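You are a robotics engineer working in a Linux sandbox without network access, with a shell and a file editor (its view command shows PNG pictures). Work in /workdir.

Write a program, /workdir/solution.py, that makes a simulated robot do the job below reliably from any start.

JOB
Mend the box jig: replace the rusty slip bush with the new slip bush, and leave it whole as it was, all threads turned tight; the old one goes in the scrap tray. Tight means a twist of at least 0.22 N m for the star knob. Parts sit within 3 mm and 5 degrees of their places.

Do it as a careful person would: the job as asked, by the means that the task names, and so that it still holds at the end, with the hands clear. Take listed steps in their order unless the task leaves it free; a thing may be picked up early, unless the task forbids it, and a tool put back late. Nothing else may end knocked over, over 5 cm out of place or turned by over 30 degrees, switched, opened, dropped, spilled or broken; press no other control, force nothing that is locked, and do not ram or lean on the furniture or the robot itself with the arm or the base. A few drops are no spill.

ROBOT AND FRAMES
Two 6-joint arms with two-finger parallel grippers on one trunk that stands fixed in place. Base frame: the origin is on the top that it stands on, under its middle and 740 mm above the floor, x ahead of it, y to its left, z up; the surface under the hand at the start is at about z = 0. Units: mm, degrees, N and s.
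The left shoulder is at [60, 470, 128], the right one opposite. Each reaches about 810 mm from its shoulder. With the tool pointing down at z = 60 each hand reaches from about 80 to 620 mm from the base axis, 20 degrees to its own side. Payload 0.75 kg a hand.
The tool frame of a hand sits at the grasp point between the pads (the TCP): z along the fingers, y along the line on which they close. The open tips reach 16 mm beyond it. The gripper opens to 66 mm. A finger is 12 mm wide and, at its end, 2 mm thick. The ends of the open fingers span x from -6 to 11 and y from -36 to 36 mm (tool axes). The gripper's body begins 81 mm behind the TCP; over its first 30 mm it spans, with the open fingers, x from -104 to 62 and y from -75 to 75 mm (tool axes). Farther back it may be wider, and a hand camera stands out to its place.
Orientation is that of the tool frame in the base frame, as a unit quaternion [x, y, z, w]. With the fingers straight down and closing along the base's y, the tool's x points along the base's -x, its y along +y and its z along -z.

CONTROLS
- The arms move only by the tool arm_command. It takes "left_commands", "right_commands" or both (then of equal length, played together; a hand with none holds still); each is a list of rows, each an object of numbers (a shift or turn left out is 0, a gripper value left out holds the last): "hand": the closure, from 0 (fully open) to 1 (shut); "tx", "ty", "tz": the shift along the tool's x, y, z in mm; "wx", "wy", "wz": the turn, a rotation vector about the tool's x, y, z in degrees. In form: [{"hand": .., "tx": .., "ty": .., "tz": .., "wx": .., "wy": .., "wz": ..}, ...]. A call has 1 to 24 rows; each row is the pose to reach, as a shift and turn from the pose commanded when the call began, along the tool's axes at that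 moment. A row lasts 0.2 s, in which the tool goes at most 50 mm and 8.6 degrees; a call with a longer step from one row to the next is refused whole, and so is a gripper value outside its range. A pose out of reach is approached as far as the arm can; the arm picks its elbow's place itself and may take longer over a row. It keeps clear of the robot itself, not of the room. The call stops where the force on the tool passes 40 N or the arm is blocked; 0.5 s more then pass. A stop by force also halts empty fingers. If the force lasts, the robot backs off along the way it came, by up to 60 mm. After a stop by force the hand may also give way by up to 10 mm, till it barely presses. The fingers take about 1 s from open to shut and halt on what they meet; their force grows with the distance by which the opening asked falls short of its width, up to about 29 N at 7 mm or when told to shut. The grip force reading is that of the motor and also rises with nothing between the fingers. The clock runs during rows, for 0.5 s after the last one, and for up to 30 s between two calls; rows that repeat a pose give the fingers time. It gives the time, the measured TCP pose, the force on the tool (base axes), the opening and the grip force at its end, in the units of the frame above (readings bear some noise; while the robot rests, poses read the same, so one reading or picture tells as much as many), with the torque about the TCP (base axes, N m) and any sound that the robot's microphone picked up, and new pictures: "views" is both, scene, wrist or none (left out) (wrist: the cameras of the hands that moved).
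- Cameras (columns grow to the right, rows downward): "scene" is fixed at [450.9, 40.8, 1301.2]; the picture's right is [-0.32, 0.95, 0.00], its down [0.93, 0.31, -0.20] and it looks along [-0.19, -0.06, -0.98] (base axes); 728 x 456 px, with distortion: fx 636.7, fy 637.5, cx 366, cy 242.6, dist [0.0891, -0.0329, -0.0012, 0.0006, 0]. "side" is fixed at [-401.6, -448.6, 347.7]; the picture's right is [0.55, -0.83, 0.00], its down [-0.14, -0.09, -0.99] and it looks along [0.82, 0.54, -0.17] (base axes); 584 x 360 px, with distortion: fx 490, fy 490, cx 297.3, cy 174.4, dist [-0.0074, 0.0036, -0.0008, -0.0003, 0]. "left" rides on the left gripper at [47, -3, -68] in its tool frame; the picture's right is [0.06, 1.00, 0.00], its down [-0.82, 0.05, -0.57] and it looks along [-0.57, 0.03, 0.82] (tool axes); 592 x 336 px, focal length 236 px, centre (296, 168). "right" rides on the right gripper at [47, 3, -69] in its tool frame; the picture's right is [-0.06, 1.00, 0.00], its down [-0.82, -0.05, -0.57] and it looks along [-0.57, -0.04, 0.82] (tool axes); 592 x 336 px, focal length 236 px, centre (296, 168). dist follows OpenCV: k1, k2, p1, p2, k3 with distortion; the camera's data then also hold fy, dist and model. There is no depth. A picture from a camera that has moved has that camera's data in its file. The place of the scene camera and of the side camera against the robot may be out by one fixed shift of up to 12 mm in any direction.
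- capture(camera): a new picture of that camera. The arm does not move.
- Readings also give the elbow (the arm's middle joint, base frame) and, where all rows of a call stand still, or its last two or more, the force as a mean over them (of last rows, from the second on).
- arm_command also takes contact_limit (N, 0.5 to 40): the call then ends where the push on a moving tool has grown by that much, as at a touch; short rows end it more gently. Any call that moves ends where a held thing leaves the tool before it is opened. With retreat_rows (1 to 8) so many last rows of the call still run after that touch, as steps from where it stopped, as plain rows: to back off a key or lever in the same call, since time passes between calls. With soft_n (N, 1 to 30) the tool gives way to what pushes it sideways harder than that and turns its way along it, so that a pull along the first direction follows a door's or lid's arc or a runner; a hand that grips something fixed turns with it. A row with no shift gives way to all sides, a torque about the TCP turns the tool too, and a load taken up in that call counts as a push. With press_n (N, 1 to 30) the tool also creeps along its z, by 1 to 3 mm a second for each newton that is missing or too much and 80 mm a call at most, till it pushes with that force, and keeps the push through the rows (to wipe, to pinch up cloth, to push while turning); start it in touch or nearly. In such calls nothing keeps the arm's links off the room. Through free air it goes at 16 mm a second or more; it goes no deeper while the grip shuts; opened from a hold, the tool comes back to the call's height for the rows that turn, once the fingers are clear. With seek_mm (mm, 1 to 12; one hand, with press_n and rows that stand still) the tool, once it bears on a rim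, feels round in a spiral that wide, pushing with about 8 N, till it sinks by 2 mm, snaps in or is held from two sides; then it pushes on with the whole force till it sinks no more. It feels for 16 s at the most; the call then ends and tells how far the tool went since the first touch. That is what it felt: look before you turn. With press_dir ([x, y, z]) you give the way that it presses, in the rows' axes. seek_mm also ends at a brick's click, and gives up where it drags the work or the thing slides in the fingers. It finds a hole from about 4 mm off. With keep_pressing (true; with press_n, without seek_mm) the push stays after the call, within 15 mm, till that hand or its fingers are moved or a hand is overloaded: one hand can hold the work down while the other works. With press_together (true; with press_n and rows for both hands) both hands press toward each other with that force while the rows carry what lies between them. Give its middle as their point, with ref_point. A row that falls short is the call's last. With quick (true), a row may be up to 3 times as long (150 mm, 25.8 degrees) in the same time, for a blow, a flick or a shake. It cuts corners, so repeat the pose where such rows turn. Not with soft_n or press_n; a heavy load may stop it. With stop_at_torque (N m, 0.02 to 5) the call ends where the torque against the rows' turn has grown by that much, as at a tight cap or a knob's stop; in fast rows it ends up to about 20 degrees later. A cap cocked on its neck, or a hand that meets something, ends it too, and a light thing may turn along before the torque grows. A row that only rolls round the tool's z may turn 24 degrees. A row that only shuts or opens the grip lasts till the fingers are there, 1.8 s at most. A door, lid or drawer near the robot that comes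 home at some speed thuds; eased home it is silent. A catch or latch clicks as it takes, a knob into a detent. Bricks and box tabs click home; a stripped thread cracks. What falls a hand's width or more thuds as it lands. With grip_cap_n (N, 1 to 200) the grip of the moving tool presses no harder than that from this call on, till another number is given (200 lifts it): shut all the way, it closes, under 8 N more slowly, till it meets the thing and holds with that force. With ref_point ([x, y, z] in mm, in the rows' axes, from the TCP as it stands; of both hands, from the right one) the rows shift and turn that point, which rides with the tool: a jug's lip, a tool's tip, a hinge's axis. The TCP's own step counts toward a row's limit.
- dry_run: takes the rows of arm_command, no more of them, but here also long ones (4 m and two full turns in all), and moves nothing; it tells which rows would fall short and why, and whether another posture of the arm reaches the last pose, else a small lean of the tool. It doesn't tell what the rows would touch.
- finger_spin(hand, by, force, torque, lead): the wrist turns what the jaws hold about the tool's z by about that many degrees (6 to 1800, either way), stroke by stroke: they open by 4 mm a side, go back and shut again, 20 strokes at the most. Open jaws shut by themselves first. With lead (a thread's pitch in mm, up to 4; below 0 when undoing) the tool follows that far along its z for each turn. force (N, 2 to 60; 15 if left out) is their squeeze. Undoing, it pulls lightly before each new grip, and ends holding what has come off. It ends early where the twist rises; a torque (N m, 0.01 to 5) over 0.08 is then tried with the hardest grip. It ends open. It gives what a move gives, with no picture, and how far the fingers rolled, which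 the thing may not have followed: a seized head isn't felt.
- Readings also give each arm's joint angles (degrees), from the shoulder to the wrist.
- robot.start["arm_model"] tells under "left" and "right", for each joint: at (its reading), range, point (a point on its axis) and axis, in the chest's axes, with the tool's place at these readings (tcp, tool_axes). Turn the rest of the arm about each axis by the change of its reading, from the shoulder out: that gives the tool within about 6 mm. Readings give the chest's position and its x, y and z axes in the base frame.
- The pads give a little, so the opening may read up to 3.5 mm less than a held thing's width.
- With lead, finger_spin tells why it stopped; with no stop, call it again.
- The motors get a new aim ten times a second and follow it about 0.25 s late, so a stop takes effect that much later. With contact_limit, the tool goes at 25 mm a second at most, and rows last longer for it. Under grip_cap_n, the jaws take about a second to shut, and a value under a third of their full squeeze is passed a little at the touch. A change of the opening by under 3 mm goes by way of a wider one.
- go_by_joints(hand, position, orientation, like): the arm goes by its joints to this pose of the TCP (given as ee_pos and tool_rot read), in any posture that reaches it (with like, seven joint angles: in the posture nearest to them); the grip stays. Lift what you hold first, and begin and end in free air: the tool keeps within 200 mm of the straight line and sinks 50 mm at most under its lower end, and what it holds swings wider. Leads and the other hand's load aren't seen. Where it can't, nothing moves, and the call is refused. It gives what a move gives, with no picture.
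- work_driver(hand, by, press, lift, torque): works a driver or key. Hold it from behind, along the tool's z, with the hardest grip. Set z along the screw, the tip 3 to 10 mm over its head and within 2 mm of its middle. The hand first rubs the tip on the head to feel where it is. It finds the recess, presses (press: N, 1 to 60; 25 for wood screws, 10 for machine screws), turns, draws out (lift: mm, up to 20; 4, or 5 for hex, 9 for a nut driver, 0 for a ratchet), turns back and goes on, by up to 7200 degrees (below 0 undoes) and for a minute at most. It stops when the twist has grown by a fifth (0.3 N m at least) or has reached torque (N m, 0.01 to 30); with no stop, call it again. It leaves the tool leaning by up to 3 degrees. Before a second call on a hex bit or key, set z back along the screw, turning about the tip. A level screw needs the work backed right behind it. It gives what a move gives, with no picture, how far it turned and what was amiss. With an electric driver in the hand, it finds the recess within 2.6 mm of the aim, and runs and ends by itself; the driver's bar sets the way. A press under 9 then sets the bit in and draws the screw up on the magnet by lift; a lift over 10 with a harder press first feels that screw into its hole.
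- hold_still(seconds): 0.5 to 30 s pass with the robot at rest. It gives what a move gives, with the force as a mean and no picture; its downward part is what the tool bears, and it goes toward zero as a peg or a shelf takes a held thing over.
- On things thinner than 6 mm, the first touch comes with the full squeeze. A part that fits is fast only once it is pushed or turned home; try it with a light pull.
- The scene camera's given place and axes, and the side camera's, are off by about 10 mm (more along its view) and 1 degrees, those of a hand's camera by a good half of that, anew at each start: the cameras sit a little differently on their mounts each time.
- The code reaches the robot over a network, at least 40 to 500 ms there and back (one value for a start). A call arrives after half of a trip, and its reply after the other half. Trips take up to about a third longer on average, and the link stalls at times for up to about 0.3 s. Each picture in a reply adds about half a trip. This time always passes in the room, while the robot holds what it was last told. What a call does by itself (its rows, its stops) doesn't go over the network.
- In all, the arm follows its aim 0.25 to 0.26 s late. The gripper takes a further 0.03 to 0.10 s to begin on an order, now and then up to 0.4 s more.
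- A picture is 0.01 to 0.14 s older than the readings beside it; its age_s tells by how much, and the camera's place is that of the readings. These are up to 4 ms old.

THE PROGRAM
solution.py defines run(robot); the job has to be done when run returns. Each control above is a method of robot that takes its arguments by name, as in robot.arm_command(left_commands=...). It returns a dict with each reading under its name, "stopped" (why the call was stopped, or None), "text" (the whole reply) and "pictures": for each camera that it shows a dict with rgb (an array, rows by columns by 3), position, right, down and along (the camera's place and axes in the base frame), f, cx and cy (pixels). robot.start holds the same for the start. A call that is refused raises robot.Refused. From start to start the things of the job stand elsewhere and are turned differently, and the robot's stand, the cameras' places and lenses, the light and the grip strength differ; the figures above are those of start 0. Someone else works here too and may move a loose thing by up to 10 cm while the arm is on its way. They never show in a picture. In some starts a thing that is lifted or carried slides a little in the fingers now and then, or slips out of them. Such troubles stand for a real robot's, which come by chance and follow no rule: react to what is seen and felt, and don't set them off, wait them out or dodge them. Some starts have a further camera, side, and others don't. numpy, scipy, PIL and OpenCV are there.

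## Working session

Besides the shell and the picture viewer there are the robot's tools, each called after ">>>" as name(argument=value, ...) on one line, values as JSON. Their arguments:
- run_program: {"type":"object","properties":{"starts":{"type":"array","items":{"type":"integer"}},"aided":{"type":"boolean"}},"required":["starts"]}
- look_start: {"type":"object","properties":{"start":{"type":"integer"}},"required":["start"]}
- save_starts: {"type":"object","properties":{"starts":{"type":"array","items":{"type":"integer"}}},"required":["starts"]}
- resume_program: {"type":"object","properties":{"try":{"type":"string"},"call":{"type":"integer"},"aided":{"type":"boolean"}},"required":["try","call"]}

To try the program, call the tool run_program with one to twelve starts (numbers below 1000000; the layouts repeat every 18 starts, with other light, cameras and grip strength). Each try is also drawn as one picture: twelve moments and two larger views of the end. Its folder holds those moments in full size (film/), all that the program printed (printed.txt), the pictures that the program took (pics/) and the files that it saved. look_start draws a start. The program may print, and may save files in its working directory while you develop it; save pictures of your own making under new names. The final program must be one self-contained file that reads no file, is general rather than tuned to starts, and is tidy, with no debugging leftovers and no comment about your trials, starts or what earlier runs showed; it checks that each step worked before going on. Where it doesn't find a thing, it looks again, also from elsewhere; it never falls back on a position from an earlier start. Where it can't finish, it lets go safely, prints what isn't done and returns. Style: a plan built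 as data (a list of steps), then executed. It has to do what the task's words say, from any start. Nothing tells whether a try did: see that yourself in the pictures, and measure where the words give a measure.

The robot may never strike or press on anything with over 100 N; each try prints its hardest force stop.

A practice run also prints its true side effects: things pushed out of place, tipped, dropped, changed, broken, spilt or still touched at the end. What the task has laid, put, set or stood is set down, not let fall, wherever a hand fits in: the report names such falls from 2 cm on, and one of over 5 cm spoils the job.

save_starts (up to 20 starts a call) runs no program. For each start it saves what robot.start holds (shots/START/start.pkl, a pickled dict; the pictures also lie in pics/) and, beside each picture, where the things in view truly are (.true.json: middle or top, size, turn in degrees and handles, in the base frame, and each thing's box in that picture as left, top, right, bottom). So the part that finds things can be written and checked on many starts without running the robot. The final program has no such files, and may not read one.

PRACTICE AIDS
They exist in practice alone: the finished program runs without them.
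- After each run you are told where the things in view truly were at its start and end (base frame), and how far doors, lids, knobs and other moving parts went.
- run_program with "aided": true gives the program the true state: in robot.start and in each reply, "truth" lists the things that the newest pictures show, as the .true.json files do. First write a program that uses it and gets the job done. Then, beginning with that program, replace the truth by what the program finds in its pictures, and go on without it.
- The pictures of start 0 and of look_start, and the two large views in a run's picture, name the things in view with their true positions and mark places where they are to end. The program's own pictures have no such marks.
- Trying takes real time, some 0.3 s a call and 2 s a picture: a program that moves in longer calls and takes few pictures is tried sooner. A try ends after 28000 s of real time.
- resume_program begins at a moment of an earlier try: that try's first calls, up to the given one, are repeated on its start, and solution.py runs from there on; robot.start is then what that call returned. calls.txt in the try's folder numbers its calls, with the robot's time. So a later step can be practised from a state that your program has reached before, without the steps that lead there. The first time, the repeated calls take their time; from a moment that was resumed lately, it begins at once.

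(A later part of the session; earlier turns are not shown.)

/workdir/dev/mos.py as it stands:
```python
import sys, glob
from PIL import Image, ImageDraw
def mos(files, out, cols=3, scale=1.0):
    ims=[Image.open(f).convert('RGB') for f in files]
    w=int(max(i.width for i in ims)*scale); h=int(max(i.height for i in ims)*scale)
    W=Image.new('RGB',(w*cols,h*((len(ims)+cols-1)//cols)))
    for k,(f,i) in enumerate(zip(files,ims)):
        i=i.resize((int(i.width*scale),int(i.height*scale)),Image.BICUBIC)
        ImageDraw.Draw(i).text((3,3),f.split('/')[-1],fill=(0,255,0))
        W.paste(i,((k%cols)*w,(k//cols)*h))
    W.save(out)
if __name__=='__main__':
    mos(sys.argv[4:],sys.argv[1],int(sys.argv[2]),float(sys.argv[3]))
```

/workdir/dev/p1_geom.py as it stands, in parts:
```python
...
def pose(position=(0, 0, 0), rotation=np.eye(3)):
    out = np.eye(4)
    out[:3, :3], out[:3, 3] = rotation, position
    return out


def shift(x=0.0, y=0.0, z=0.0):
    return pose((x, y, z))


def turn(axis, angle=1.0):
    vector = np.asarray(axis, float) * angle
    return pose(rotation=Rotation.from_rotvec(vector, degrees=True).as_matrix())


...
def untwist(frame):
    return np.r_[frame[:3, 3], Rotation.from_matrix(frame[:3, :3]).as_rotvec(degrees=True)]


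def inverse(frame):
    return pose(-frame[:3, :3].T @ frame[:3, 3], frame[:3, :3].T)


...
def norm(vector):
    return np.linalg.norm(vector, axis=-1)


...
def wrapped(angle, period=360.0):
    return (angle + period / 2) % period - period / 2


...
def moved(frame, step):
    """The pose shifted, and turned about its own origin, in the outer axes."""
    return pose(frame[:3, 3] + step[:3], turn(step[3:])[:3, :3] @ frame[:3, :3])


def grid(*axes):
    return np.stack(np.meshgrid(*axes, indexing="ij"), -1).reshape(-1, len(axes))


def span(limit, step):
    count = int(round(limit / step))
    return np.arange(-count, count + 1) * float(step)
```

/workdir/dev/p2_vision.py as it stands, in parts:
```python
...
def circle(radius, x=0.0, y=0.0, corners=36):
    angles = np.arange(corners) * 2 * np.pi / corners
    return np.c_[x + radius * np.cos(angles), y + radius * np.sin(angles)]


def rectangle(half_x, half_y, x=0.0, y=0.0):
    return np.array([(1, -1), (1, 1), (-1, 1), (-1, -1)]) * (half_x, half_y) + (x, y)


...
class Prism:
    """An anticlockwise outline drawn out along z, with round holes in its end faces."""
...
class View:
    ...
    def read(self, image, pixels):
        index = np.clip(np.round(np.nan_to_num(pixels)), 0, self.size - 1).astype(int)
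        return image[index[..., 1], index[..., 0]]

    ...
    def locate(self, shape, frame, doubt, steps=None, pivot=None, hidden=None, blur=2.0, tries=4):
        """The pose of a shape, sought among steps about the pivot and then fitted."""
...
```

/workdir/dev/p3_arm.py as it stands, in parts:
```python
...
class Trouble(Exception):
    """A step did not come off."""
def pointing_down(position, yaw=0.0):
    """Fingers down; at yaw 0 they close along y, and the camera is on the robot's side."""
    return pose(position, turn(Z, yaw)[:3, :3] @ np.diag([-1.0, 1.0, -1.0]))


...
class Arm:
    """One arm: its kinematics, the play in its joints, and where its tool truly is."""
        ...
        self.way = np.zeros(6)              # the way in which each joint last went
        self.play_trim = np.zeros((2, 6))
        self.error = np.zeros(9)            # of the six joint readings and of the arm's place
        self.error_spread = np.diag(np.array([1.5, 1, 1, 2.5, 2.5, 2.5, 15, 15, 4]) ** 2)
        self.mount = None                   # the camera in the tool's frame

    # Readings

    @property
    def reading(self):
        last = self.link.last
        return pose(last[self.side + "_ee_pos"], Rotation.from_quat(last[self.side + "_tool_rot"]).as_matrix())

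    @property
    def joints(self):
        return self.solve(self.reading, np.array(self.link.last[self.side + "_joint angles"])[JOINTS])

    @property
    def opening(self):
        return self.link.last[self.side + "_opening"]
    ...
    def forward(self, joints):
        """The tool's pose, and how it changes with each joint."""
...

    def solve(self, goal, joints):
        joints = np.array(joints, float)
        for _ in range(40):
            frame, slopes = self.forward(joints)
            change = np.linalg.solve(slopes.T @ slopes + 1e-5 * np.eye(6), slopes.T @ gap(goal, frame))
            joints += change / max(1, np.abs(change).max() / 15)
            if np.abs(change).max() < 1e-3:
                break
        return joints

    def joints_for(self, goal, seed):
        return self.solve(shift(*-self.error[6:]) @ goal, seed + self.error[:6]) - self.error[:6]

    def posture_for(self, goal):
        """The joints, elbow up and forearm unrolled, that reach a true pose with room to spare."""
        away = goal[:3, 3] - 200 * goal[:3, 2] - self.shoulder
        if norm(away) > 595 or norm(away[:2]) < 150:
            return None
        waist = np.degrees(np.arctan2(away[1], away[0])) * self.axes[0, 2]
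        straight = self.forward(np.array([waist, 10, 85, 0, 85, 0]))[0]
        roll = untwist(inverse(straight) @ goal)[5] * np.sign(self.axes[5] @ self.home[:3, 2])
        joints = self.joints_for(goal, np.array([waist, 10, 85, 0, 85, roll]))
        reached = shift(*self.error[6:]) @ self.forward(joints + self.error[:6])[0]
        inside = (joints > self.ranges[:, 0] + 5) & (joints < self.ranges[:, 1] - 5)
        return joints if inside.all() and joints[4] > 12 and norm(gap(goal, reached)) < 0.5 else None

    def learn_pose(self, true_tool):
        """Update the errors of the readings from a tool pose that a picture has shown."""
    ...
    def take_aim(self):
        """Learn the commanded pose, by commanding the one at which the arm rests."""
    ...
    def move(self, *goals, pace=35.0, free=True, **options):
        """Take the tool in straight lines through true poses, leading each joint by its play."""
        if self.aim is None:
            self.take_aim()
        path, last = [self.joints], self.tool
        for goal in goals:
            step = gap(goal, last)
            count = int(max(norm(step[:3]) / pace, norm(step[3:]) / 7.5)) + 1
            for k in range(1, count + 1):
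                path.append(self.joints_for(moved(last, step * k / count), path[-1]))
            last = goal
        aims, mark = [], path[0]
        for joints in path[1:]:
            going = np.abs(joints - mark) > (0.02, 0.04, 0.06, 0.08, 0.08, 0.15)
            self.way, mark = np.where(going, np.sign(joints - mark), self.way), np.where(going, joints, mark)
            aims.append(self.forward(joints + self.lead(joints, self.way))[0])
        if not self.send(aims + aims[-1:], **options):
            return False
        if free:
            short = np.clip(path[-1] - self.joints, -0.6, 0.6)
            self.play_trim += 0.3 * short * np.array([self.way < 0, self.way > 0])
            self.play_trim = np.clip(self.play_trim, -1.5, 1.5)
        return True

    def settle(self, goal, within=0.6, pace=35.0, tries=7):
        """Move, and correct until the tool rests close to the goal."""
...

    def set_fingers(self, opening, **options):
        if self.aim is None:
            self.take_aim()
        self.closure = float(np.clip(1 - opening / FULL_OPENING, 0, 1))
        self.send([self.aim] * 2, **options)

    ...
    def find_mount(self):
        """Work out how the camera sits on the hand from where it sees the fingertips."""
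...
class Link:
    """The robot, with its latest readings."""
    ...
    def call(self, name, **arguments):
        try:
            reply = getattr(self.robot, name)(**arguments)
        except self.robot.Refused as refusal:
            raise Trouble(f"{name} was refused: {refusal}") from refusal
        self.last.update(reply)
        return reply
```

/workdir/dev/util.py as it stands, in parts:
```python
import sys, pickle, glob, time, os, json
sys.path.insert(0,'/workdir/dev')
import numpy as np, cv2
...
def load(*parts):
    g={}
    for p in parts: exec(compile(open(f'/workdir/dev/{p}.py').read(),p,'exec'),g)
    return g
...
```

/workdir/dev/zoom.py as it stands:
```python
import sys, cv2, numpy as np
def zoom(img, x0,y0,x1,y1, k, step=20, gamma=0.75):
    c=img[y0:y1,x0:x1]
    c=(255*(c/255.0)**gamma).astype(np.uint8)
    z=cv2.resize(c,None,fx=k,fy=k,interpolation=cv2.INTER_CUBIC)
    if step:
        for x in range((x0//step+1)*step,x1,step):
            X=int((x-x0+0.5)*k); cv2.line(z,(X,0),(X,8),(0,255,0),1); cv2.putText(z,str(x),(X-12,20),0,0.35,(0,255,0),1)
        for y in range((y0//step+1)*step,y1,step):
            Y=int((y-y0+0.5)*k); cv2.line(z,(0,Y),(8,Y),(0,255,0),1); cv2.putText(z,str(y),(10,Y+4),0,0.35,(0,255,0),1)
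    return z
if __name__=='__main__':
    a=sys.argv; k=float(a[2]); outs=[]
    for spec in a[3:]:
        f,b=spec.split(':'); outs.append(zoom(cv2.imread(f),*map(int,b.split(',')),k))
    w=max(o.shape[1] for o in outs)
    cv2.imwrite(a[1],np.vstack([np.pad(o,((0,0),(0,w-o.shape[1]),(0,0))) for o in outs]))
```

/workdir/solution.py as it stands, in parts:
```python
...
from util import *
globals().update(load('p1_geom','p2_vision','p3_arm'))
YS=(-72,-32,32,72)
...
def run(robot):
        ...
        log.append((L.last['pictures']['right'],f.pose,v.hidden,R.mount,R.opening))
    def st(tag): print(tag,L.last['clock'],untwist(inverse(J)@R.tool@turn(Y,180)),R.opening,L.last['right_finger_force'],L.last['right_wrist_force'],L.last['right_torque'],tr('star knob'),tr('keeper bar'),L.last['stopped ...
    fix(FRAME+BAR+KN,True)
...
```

View /tmp/m.png

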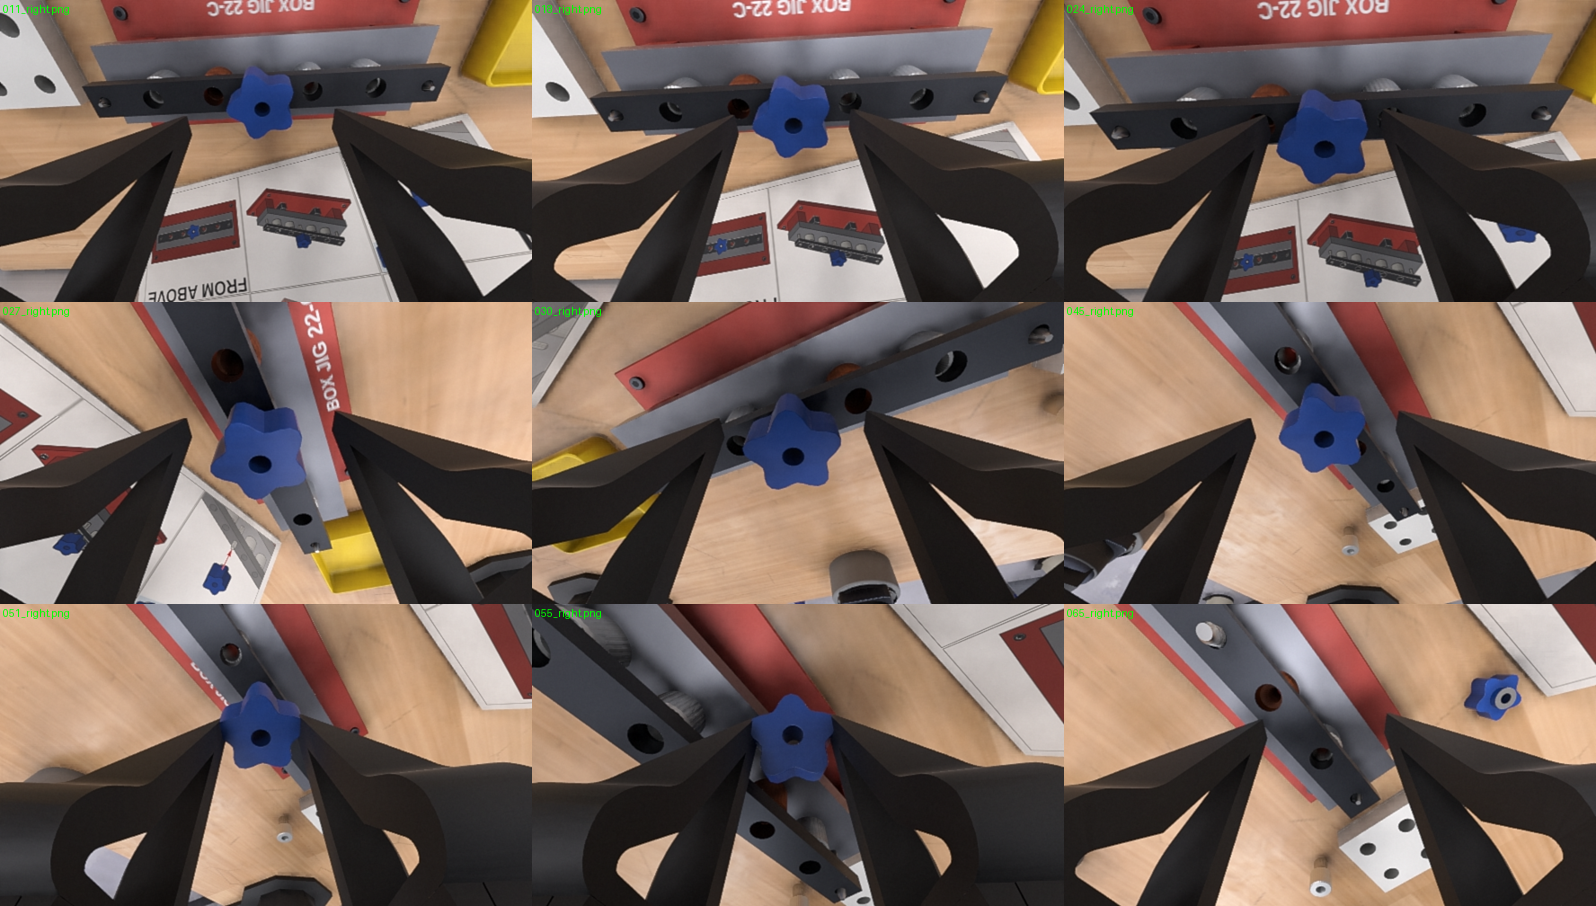

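```bash
cd /workdir; python -c "
import json
for t in json.load(open('shots/0/pics/000_scene.true.json'))['things']: print(t)
" | cut -c1-500; python dev/zoom.py /tmp/z.png 5 runs/007_start4/pics/065_right.png:110,0,330,130 runs/007_start4/pics/065_right.png:400,50,560,150
```

```text
{'name': 'slip bush', 'centre': [322.0, -48.0, 62.0], 'size': [24.0, 24.0, 36.0], 'yaw': -90.0, 'tilt': 0, 'foot_top_z': [44.0, 80.0], 'box': [335, 284, 342, 294]}
{'name': 'slip bush', 'centre': [322.0, -88.0, 62.0], 'size': [24.0, 24.0, 36.0], 'yaw': -90.0, 'tilt': 0, 'foot_top_z': [44.0, 80.0], 'box': [315, 278, 323, 289]}
{'name': 'new slip bush', 'centre': [251.0, -80.0, 18.0], 'size': [24.0, 24.0, 36.0], 'yaw': -9.0, 'tilt': 0, 'foot_top_z': [0.0, 36.0], 'box': [330, 246, 341, 260]}
{'name': 'slip bush', 'centre': [322.0, -192.0, 62.0], 'size': [24.0, 24.0, 36.0], 'yaw': -90.0, 'tilt': 0, 'foot_top_z': [44.0, 80.0], 'box': [264, 262, 271, 273]}
{'name': 'keeper bar', 'centre': [322.0, -120.0, 85.0], 'size': [228.0, 22.0, 10.0], 'yaw': -90.0, 'tilt': 0, 'foot_top_z': [80.0, 90.0], 'box': [249, 254, 362, 299]}
{'name': 'star knob', 'centre': [322.0, -120.0, 102.0], 'size': [36.0, 34.0, 24.0], 'yaw': -90.0, 'tilt': 0, 'foot_top_z': [90.0, 114.0], 'box': [291, 263, 313, 284]}
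{'name': 'rusty slip bush', 'centre': [322.0, -152.0, 62.0], 'size': [24.0, 24.0, 36.0], 'yaw': -90.0, 'tilt': 0, 'foot_top_z': [44.0, 80.0], 'box': [284, 268, 291, 279]}
{'name': 'scrap tray', 'top': [292.0, 150.0, 4.0], 'size': [144.0, 104.0], 'yaw': -90.0}
{'name': 'leaflet', 'centre': [515.0, -175.0, 133.0], 'size': [420.0, 193.0, 265.0], 'yaw': -104.0, 'tilt': 0, 'foot_top_z': [0.0, 265.0], 'box': [87, 271, 366, 474]}
{'name': 'scrap tray', 'centre': [292.0, 150.0, 18.0], 'size': [150.0, 110.0, 35.0], 'yaw': -90.0, 'tilt': 0, 'foot_top_z': [0.0, 35.0], 'box': [397, 270, 483, 342]}
```

View /tmp/z.png

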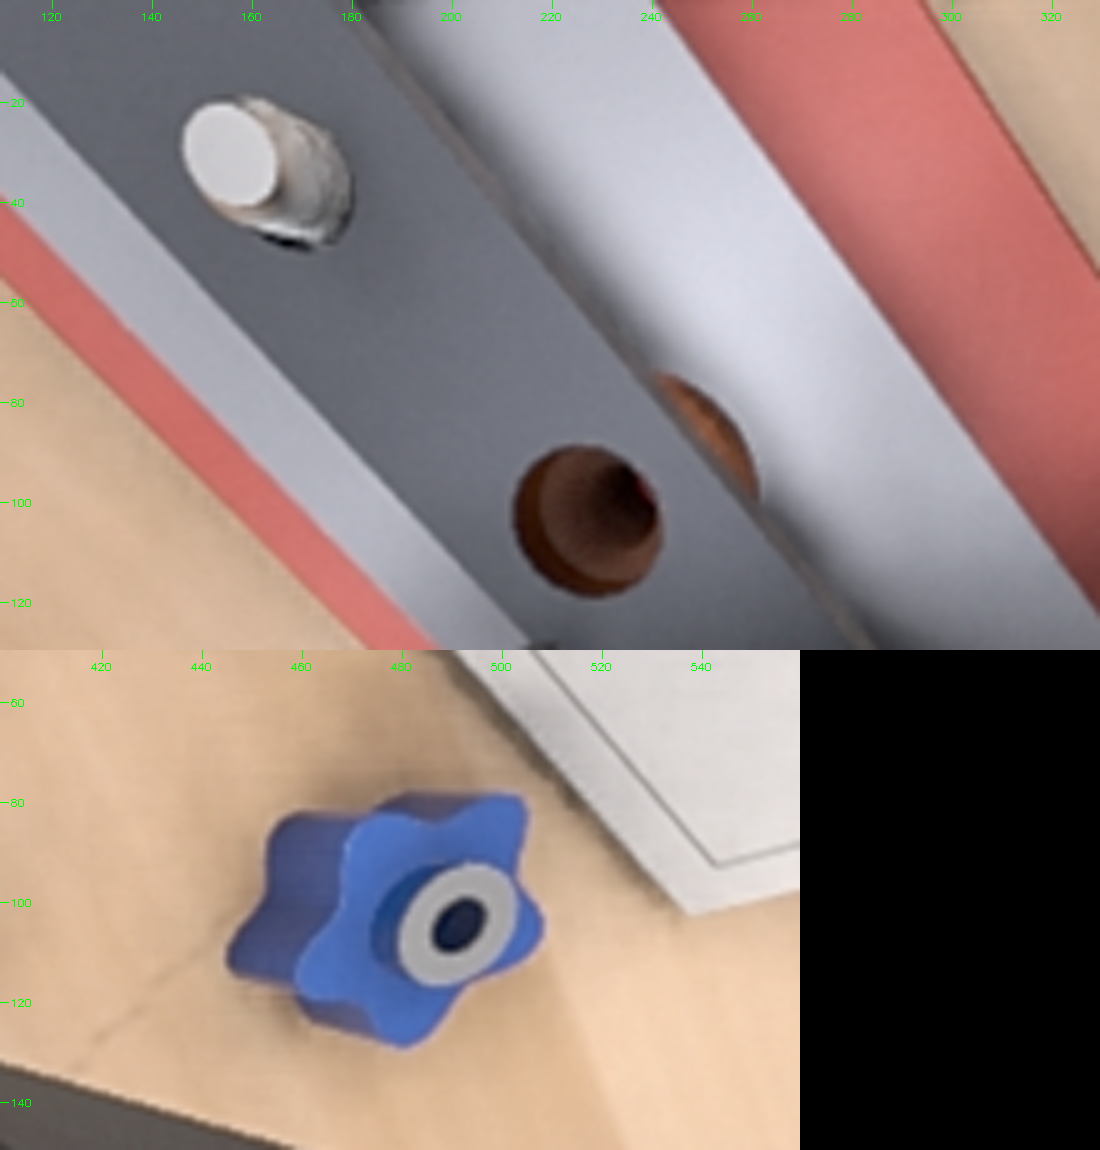

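```bash
cd /workdir; cat > dev/lay.py <<'E'
import json,glob
def things(s):
    out={}
    for f in glob.glob(f'/workdir/shots/{s}/pics/*.true.json'):
        for t in json.load(open(f))['things']:
            if 'centre' in t: out[t['name']]=t
    return out
if __name__=='__main__':
  for s in range(18):
    T={}
    for k in (s,s+18): T.update(things(k))
    j=json.load(open(f'/workdir/shots/{s}/pics/000_scene.json'))
    g=lambda n:(T[n]['centre'],T[n]['yaw'],T[n]['tilt']) if n in T else None
    print(s,'knob',T['star knob']['centre'][:2],'new',g('new slip bush'),'tray',g('scrap tray')[0][:2],'leaf',g('leaflet')[:2],[ (n,T[n]['centre']) for n in T if n not in('star knob','new slip bush','scrap tray','leaflet','slip bush','keeper bar','rusty slip bush')])
E
python dev/lay.py; python dev/mos.py /tmp/m.png 3 0.85 shots/{3,5,8,12,13,15,16,17,21}/pics/000_scene.png
```

```text
0 knob [322.0, -120.0] new ([251.0, -80.0, 18.0], -9.0, 0) tray [292.0, 150.0] leaf ([515.0, -175.0, 133.0], -104.0) []
1 knob [222.0, 30.0] new ([148.0, -261.0, 18.0], 105.0, 0) tray [192.0, 300.0] leaf ([450.0, -80.0, 133.0], -98.0) []
2 knob [222.0, -70.0] new ([215.0, -360.0, 18.0], 78.0, 0) tray [192.0, 200.0] leaf ([433.0, -165.0, 133.0], -75.0) []
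3 knob [322.0, -120.0] new ([303.0, -440.0, 12.0], 1.0, 90) tray [292.0, 150.0] leaf ([514.0, -20.0, 133.0], -84.0) [('dust cap', [428.0, 535.0, 9.0]), ('cream clamp block', [423.0, 644.0, 8.0]), ('brown clamp block', [423.0, 698.0, 12.0])]
4 knob [322.0, -20.0] new ([212.0, -228.0, 18.0], 19.0, 0) tray [292.0, 250.0] leaf ([535.0, 26.0, 133.0], -75.0) []
5 knob [272.0, -70.0] new ([285.0, -215.0, 18.0], 98.0, 0) tray [242.0, 200.0] leaf ([526.0, -80.0, 133.0], -91.0) []
6 knob [322.0, 30.0] new ([278.0, -141.0, 18.0], -56.0, 0) tray [292.0, 300.0] leaf ([569.0, 12.0, 133.0], -92.0) []
7 knob [222.0, -70.0] new ([153.0, -177.0, 18.0], -126.0, 0) tray [192.0, 200.0] leaf ([440.0, -29.0, 133.0], -106.0) []
8 knob [222.0, -20.0] new ([151.0, -139.0, 18.0], -33.0, 0) tray [192.0, 250.0] leaf ([424.0, 15.0, 133.0], -92.0) []
9 knob [172.0, -20.0] new ([123.0, -164.0, 18.0], -71.0, 0) tray [142.0, 250.0] leaf ([388.0, -158.0, 133.0], -79.0) []
10 knob [322.0, -20.0] new ([156.0, -207.0, 18.0], 101.0, 0) tray [292.0, 250.0] leaf ([570.0, -104.0, 133.0], -97.0) []
11 knob [322.0, -70.0] new ([169.0, -103.0, 18.0], -125.0, 0) tray [292.0, 200.0] leaf ([533.0, -85.0, 133.0], -83.0) []
12 knob [322.0, -120.0] new ([411.0, -108.0, 18.0], 159.0, 0) tray [292.0, 150.0] leaf ([566.0, -139.0, 133.0], -92.0) []
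13 knob [222.0, -20.0] new ([315.0, -90.0, 18.0], 22.0, 0) tray [192.0, 250.0] leaf ([471.0, -26.0, 133.0], -86.0) []
14 knob [322.0, 30.0] new ([405.0, -54.0, 18.0], -126.0, 0) tray [292.0, 300.0] leaf ([583.0, 90.0, 133.0], -89.0) []
15 knob [172.0, -20.0] new ([244.0, -161.0, 18.0], 90.0, 0) tray [142.0, 250.0] leaf ([388.0, -35.0, 133.0], -94.0) []
16 knob [172.0, -20.0] new ([213.0, -180.0, 18.0], -112.0, 0) tray [142.0, 250.0] leaf ([386.0, 13.0, 133.0], -86.0) []
17 knob [322.0, -120.0] new ([399.0, -104.0, 18.0], -27.0, 0) tray [292.0, 150.0] leaf ([561.0, -231.0, 133.0], -92.0) []
```

View /tmp/m.png

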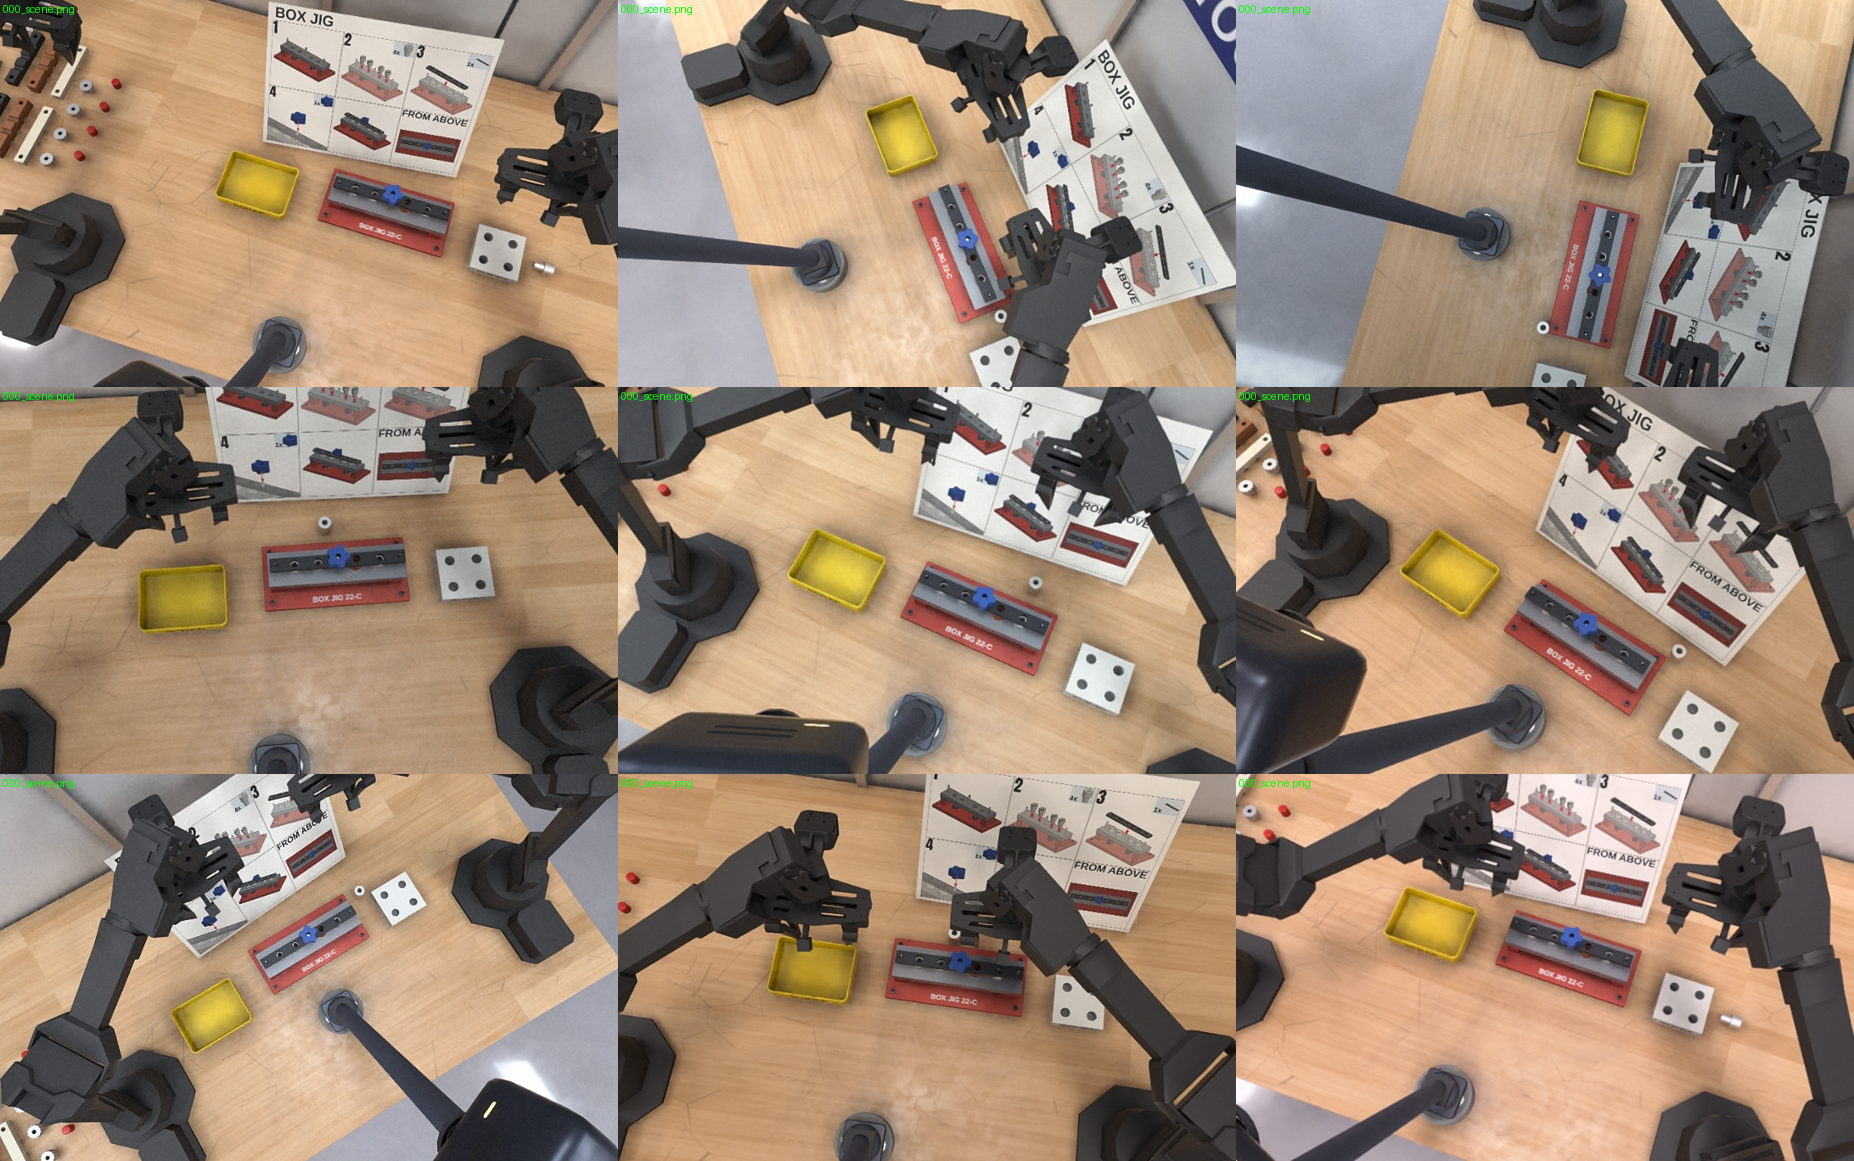

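```bash
cd /workdir; python - <<'E'
import re
s=open('dev/p3_arm.py').read()
s=s.replace('''    @property
    def tool(self):
        return shift(*self.error[6:]) @ self.forward(self.joints + self.error[:6])[0]
''','''    @property
    def tool(self):
        return self.true_pose(self.joints)
''')
s=s.replace('''    def solve(self, goal, joints):''','''    def true_pose(self, joints):
        return shift(*self.error[6:]) @ self.forward(joints + self.error[:6])[0]

    def solve(self, goal, joints):''')
s=s.replace('''        reached = shift(*self.error[6:]) @ self.forward(joints + self.error[:6])[0]
        inside = (joints > self.ranges[:, 0] + 5) & (joints < self.ranges[:, 1] - 5)
        return joints if inside.all() and joints[4] > 12 and norm(gap(goal, reached)) < 0.5 else None
''','''        joints[5] = wrapped(joints[5])
        inside = (joints > self.ranges[:, 0] + 5) & (joints < self.ranges[:, 1] - 5)
        return joints if inside.all() and joints[4] > 12 and norm(gap(goal, self.true_pose(joints))) < 0.5 else None

    def line_to(self, goal, start, pace):
        """Joint postures along a straight line, the wrist rolling the way that its range allows."""
        end, first, path = self.posture_for(goal), self.true_pose(start), [start]
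        if end is None:
            raise Trouble(f"a place is out of the {self.side} hand's reach")
        count = int(max(norm(goal[:3, 3] - first[:3, 3]) / pace, np.abs(end - start).max() / 7.5)) + 1
        for share in np.arange(1, count + 1) / count:
            blend = start + share * (end - start)
            position = first[:3, 3] + share * (goal[:3, 3] - first[:3, 3])
            path.append(self.joints_for(pose(position, self.true_pose(blend)[:3, :3]), blend))
        return path[1:]
''')
s=s.replace('''        path, last = [self.joints], self.tool
        for goal in goals:
            step = gap(goal, last)
            count = int(max(norm(step[:3]) / pace, norm(step[3:]) / 7.5)) + 1
            for k in range(1, count + 1):
                path.append(self.joints_for(moved(last, step * k / count), path[-1]))
            last = goal
''','''        path = [self.joints]
        for goal in goals:
            path += self.line_to(goal, path[-1], pace)
''')
s=s.replace('''    def set_fingers(self''','''    def roll(self, angle, pace=24.0, advance=0.0, **options):
        """Turn the wrist about the fingers' axis, clockwise as seen from behind them."""
        if self.aim is None:
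            self.take_aim()
        count = min(24, int(abs(angle) / pace) + 1)
        rows = [dict(wz=angle * k / count, tz=advance * k / count, hand=self.closure) for k in range(1, count + 1)]
        reply = self.link.call("arm_command", **{self.side + "_commands": rows + rows[-1:][:24 - count]}, **options)
        self.aim = None if reply["stopped"] else self.aim @ turn(Z, angle) @ shift(z=advance)
        return not reply["stopped"]

    def set_fingers(self''')
open('dev/p3_arm.py','w').write(s)
E
cat > dev/e6.py <<'E'
import sys; sys.path.insert(0,'/workdir/dev')
from util import *
globals().update(load('p1_geom','p2_vision','p3_arm'))
YS=(-72,-32,32,72)
FRAME=[Prism(rectangle(60,130),0,10,RED),Prism(rectangle(30,117.6),43.2,62,GREY)]+[Prism(rectangle(30,15,0,y),10,43,RED,traced=False) for y in(-100,100)]+[Prism(circle(12,0,y),62,80,METAL,traced=False) for y in YS]
BAR=[Prism(rectangle(11,113.6),80,90,BLACK,holes=[(6.25,0,y) for y in YS])]
KN=[Prism(circle(19.5),90,121,BLUE,traced=False)]
def run(robot):
    sys.stdout=open('dbg.txt','w',buffering=1)
    L=Link(robot); R=Arm(L,'right'); Lf=Arm(L,'left'); log=[]
    seen={}
    def tr(n):
        for t in L.last['truth']:
            if 'centre' in t: seen[t['name']]=(t['centre'],t['yaw'],t['tilt'])
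        return seen.get(n)
    K=np.array(tr('star knob')[0]); J=shift(K[0],K[1],0)
    Lf.move(pointing_down((260,380,300),-20))
    R.move(pointing_down(K+[-30,0,130])); print(R.find_mount())
    def look(tag):
        v=R.look(); log.append(dict(tag=tag,pic=L.last['pictures']['right'],camera=v.camera,hidden=v.hidden,mount=R.mount,opening=R.opening,truth=L.last['truth'],J=J,fit=None)); return v
    def fix(S,wide=False,tag='fix'):
        v=look(tag)
        f=v.locate(S,inverse(v.camera)@J,(15,15,15,3,3,3),grid(span(21,3),span(21,3),span(10,10),[0],[0],span(6,2)) if wide else None,blur=2.5)
        T=J@inverse(f.pose)@inverse(R.mount); d=gap(T,R.tool); log[-1]['fit']=f.pose
        if f.support>0.6: R.learn_pose(T)
        print('fix',len(log)-1,d,round(f.support,2),f.count)
    def st(tag,n='star knob',pic=True):
        if pic: look(tag)
        print(len(log)-1,tag,L.last['clock'],untwist(inverse(J)@R.tool@turn(Y,180)),R.opening,L.last['right_finger_force'],L.last['right_wrist_force'],L.last['right_torque'],tr(n),L.last['stopped'],[l for l in L.last['text'].split('\n') if 'sound' in l])
    D=lambda x,y,z,yaw=0,dx=0: J@pointing_down((x,y,z),yaw)@shift(dx)
    try:
        fix(FRAME+BAR+KN,True)
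        R.settle(D(0,0,150),1); fix(FRAME+BAR+KN)
        R.set_fingers(50)
        R.settle(D(0,0,135,-90),1); fix(FRAME+BAR+KN)
        for i in range(8):
            R.settle(D(0,0,115+i*1.0,-90)); R.set_fingers(0); st('grip',pic=False)
            if i==0:
                for k in range(6): R.roll(-4); st('loosen',pic=False)
                R.roll(-264)
            else: R.roll(-288)
            st('rolled'); R.set_fingers(48); R.roll(288)
        R.settle(D(0,0,122,54)); fix(FRAME+BAR+KN); R.set_fingers(0); st('grip')
        R.move(D(0,0,132,54),pace=4,free=False); st('lift'); R.move(D(0,0,150,54)); st('lift')
        R.move(D(-150,-120,150,54)); R.move(D(-150,-120,45,54)); st('over'); R.move(D(-150,-120,24,54),pace=5,free=False); st('down'); R.set_fingers(55)
        R.move(D(-150,-120,60,54)); st('up'); R.move(D(-150,-120,150,54)); st('up')
        B='keeper bar'
        R.move(D(0,0,140,90)); fix(FRAME+BAR); R.set_fingers(40); R.settle(D(0,0,115,90,-3)); fix(FRAME+BAR); R.settle(D(0,0,98,90,-3)); st('at bar',B); R.set_fingers(0); st('grip',B)
        for z in (104,110,116,124): R.move(D(0,0,z,90,-3),pace=3,free=False); st('lift',B)
        R.move(D(0,0,145,90,-3)); st('lift',B)
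        R.move(D(-120,30,145,90,-3)); R.move(D(-120,30,40,90,-3)); st('over',B); R.move(D(-120,30,17,90,-3),pace=5,free=False); st('down',B); R.set_fingers(45)
        R.move(D(-120,30,60,90,-3)); st('up',B); R.move(D(-120,30,150,90,-3)); st('up',B)
        for d,yaw in(([0,0,150],90),([-10,50,125],0),([-10,-50,125],0),([0,-32,110],90)):
            R.move(D(*d,yaw)); fix(FRAME,tag='bare')
        B='rusty slip bush'; R.set_fingers(36)
        R.settle(D(0,-32,100,90,-2.5)); fix(FRAME); R.settle(D(0,-32,82,90,-2.5)); st('at',B); R.set_fingers(0); st('grip',B)
        for z in (90,98,106): R.move(D(0,-32,z,90,-2.5),pace=3,free=False); st('lift',B)
        R.move(D(0,-32,150,90,-2.5)); st('lift',B)
        R.move(D(-200,-60,150,90)); R.move(D(-200,-60,55,90)); st('over',B); R.move(D(-200,-60,37,90),pace=5,free=False); st('down',B); R.set_fingers(45)
        R.move(D(-200,-60,70,90)); st('up',B); R.move(D(-200,-60,150,90)); st('up',B)
        for d,yaw in(([0,-32,110],0),([0,-52,110],90),([0,-12,110],90)):
            R.move(D(*d,yaw)); fix(FRAME,tag='empty')
        B='new slip bush'; N=np.array(tr(B)[0])-J[:3,3]
        R.move(D(0,-32,150,90),D(N[0],N[1],150,90)); st('above',B); R.settle(D(N[0],N[1],70,90,-2.5)); st('above',B); R.settle(D(N[0],N[1],38,90,-2.5)); st('at',B); R.set_fingers(0); st('grip',B)
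        R.move(D(N[0],N[1],60,90,-2.5),pace=10); st('lift',B); R.move(D(N[0],N[1],150,90,-2.5),D(0,-32,150,90,-2.5)); fix(FRAME); R.settle(D(0,-32,106,90,-2.5),0.4); st('over',B)
        for z in (100,96,92,86,80): R.move(D(0,-32,z,90,-2.5),pace=3,free=False); st('insert',B)
        R.set_fingers(40); st('open',B); R.move(D(0,-32,140,90)); fix(FRAME); st('done',B)
    finally:
        pickle.dump(log,open('log.pkl','wb'))
E
cp dev/e6.py solution.py
```

```text
(no output)
```

>>> run_program(starts=[4], aided=true)

```text
start 4: the program ran to its end; ended at 262 s after 223 calls; force stops 1, the hardest at 46 N; side effects: none; picture: runs/008_start4/film.png
truly, at the start (base frame, mm): slip bush middle [322.0, 52.0, 62.0], turned -90.0 degrees; slip bush middle [322.0, 12.0, 62.0], turned -90.0 degrees; new slip bush middle [212.0, -228.0, 18.0], turned 19.0 degrees; slip bush middle [322.0, -92.0, 62.0], turned -90.0 degrees; keeper bar middle [322.0, -20.0, 85.0], turned -90.0 degrees; star knob middle [322.0, -20.0, 102.0], turned -90.0 degrees; rusty slip bush middle [322.0, -52.0, 62.0], turned -90.0 degrees; scrap tray top [292.0, 250.0, 4.0], turned -90.0 degrees; scrap tray middle [292.0, 250.0, 18.0], turned -90.0 degrees; leaflet middle [535.0, 26.0, 133.0], turned -75.0 degrees
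truly, at the end (base frame, mm): slip bush middle [322.0, 52.0, 62.0], turned -90.0 degrees; slip bush middle [322.0, 12.0, 62.0], turned -90.0 degrees; new slip bush middle [135.0, -191.0, 12.0], turned 65.0 degrees; slip bush middle [322.0, -92.0, 62.0], turned -90.0 degrees; keeper bar middle [202.0, 11.0, 5.0], turned -90.0 degrees; star knob middle [172.0, -140.0, 12.0], turned 52.0 degrees; rusty slip bush middle [124.0, -86.0, 18.0], turned -90.0 degrees; scrap tray top [292.0, 250.0, 4.0], turned -90.0 degrees; leaflet middle [535.0, 26.0, 133.0], turned -75.0 degrees; scrap tray middle [292.0, 250.0, 18.0], turned -90.0 degrees; dust cap middle [242.0, 635.0, 9.0], turned 0.0 degrees; dust cap middle [428.0, 635.0, 9.0], turned 0.0 degrees
```

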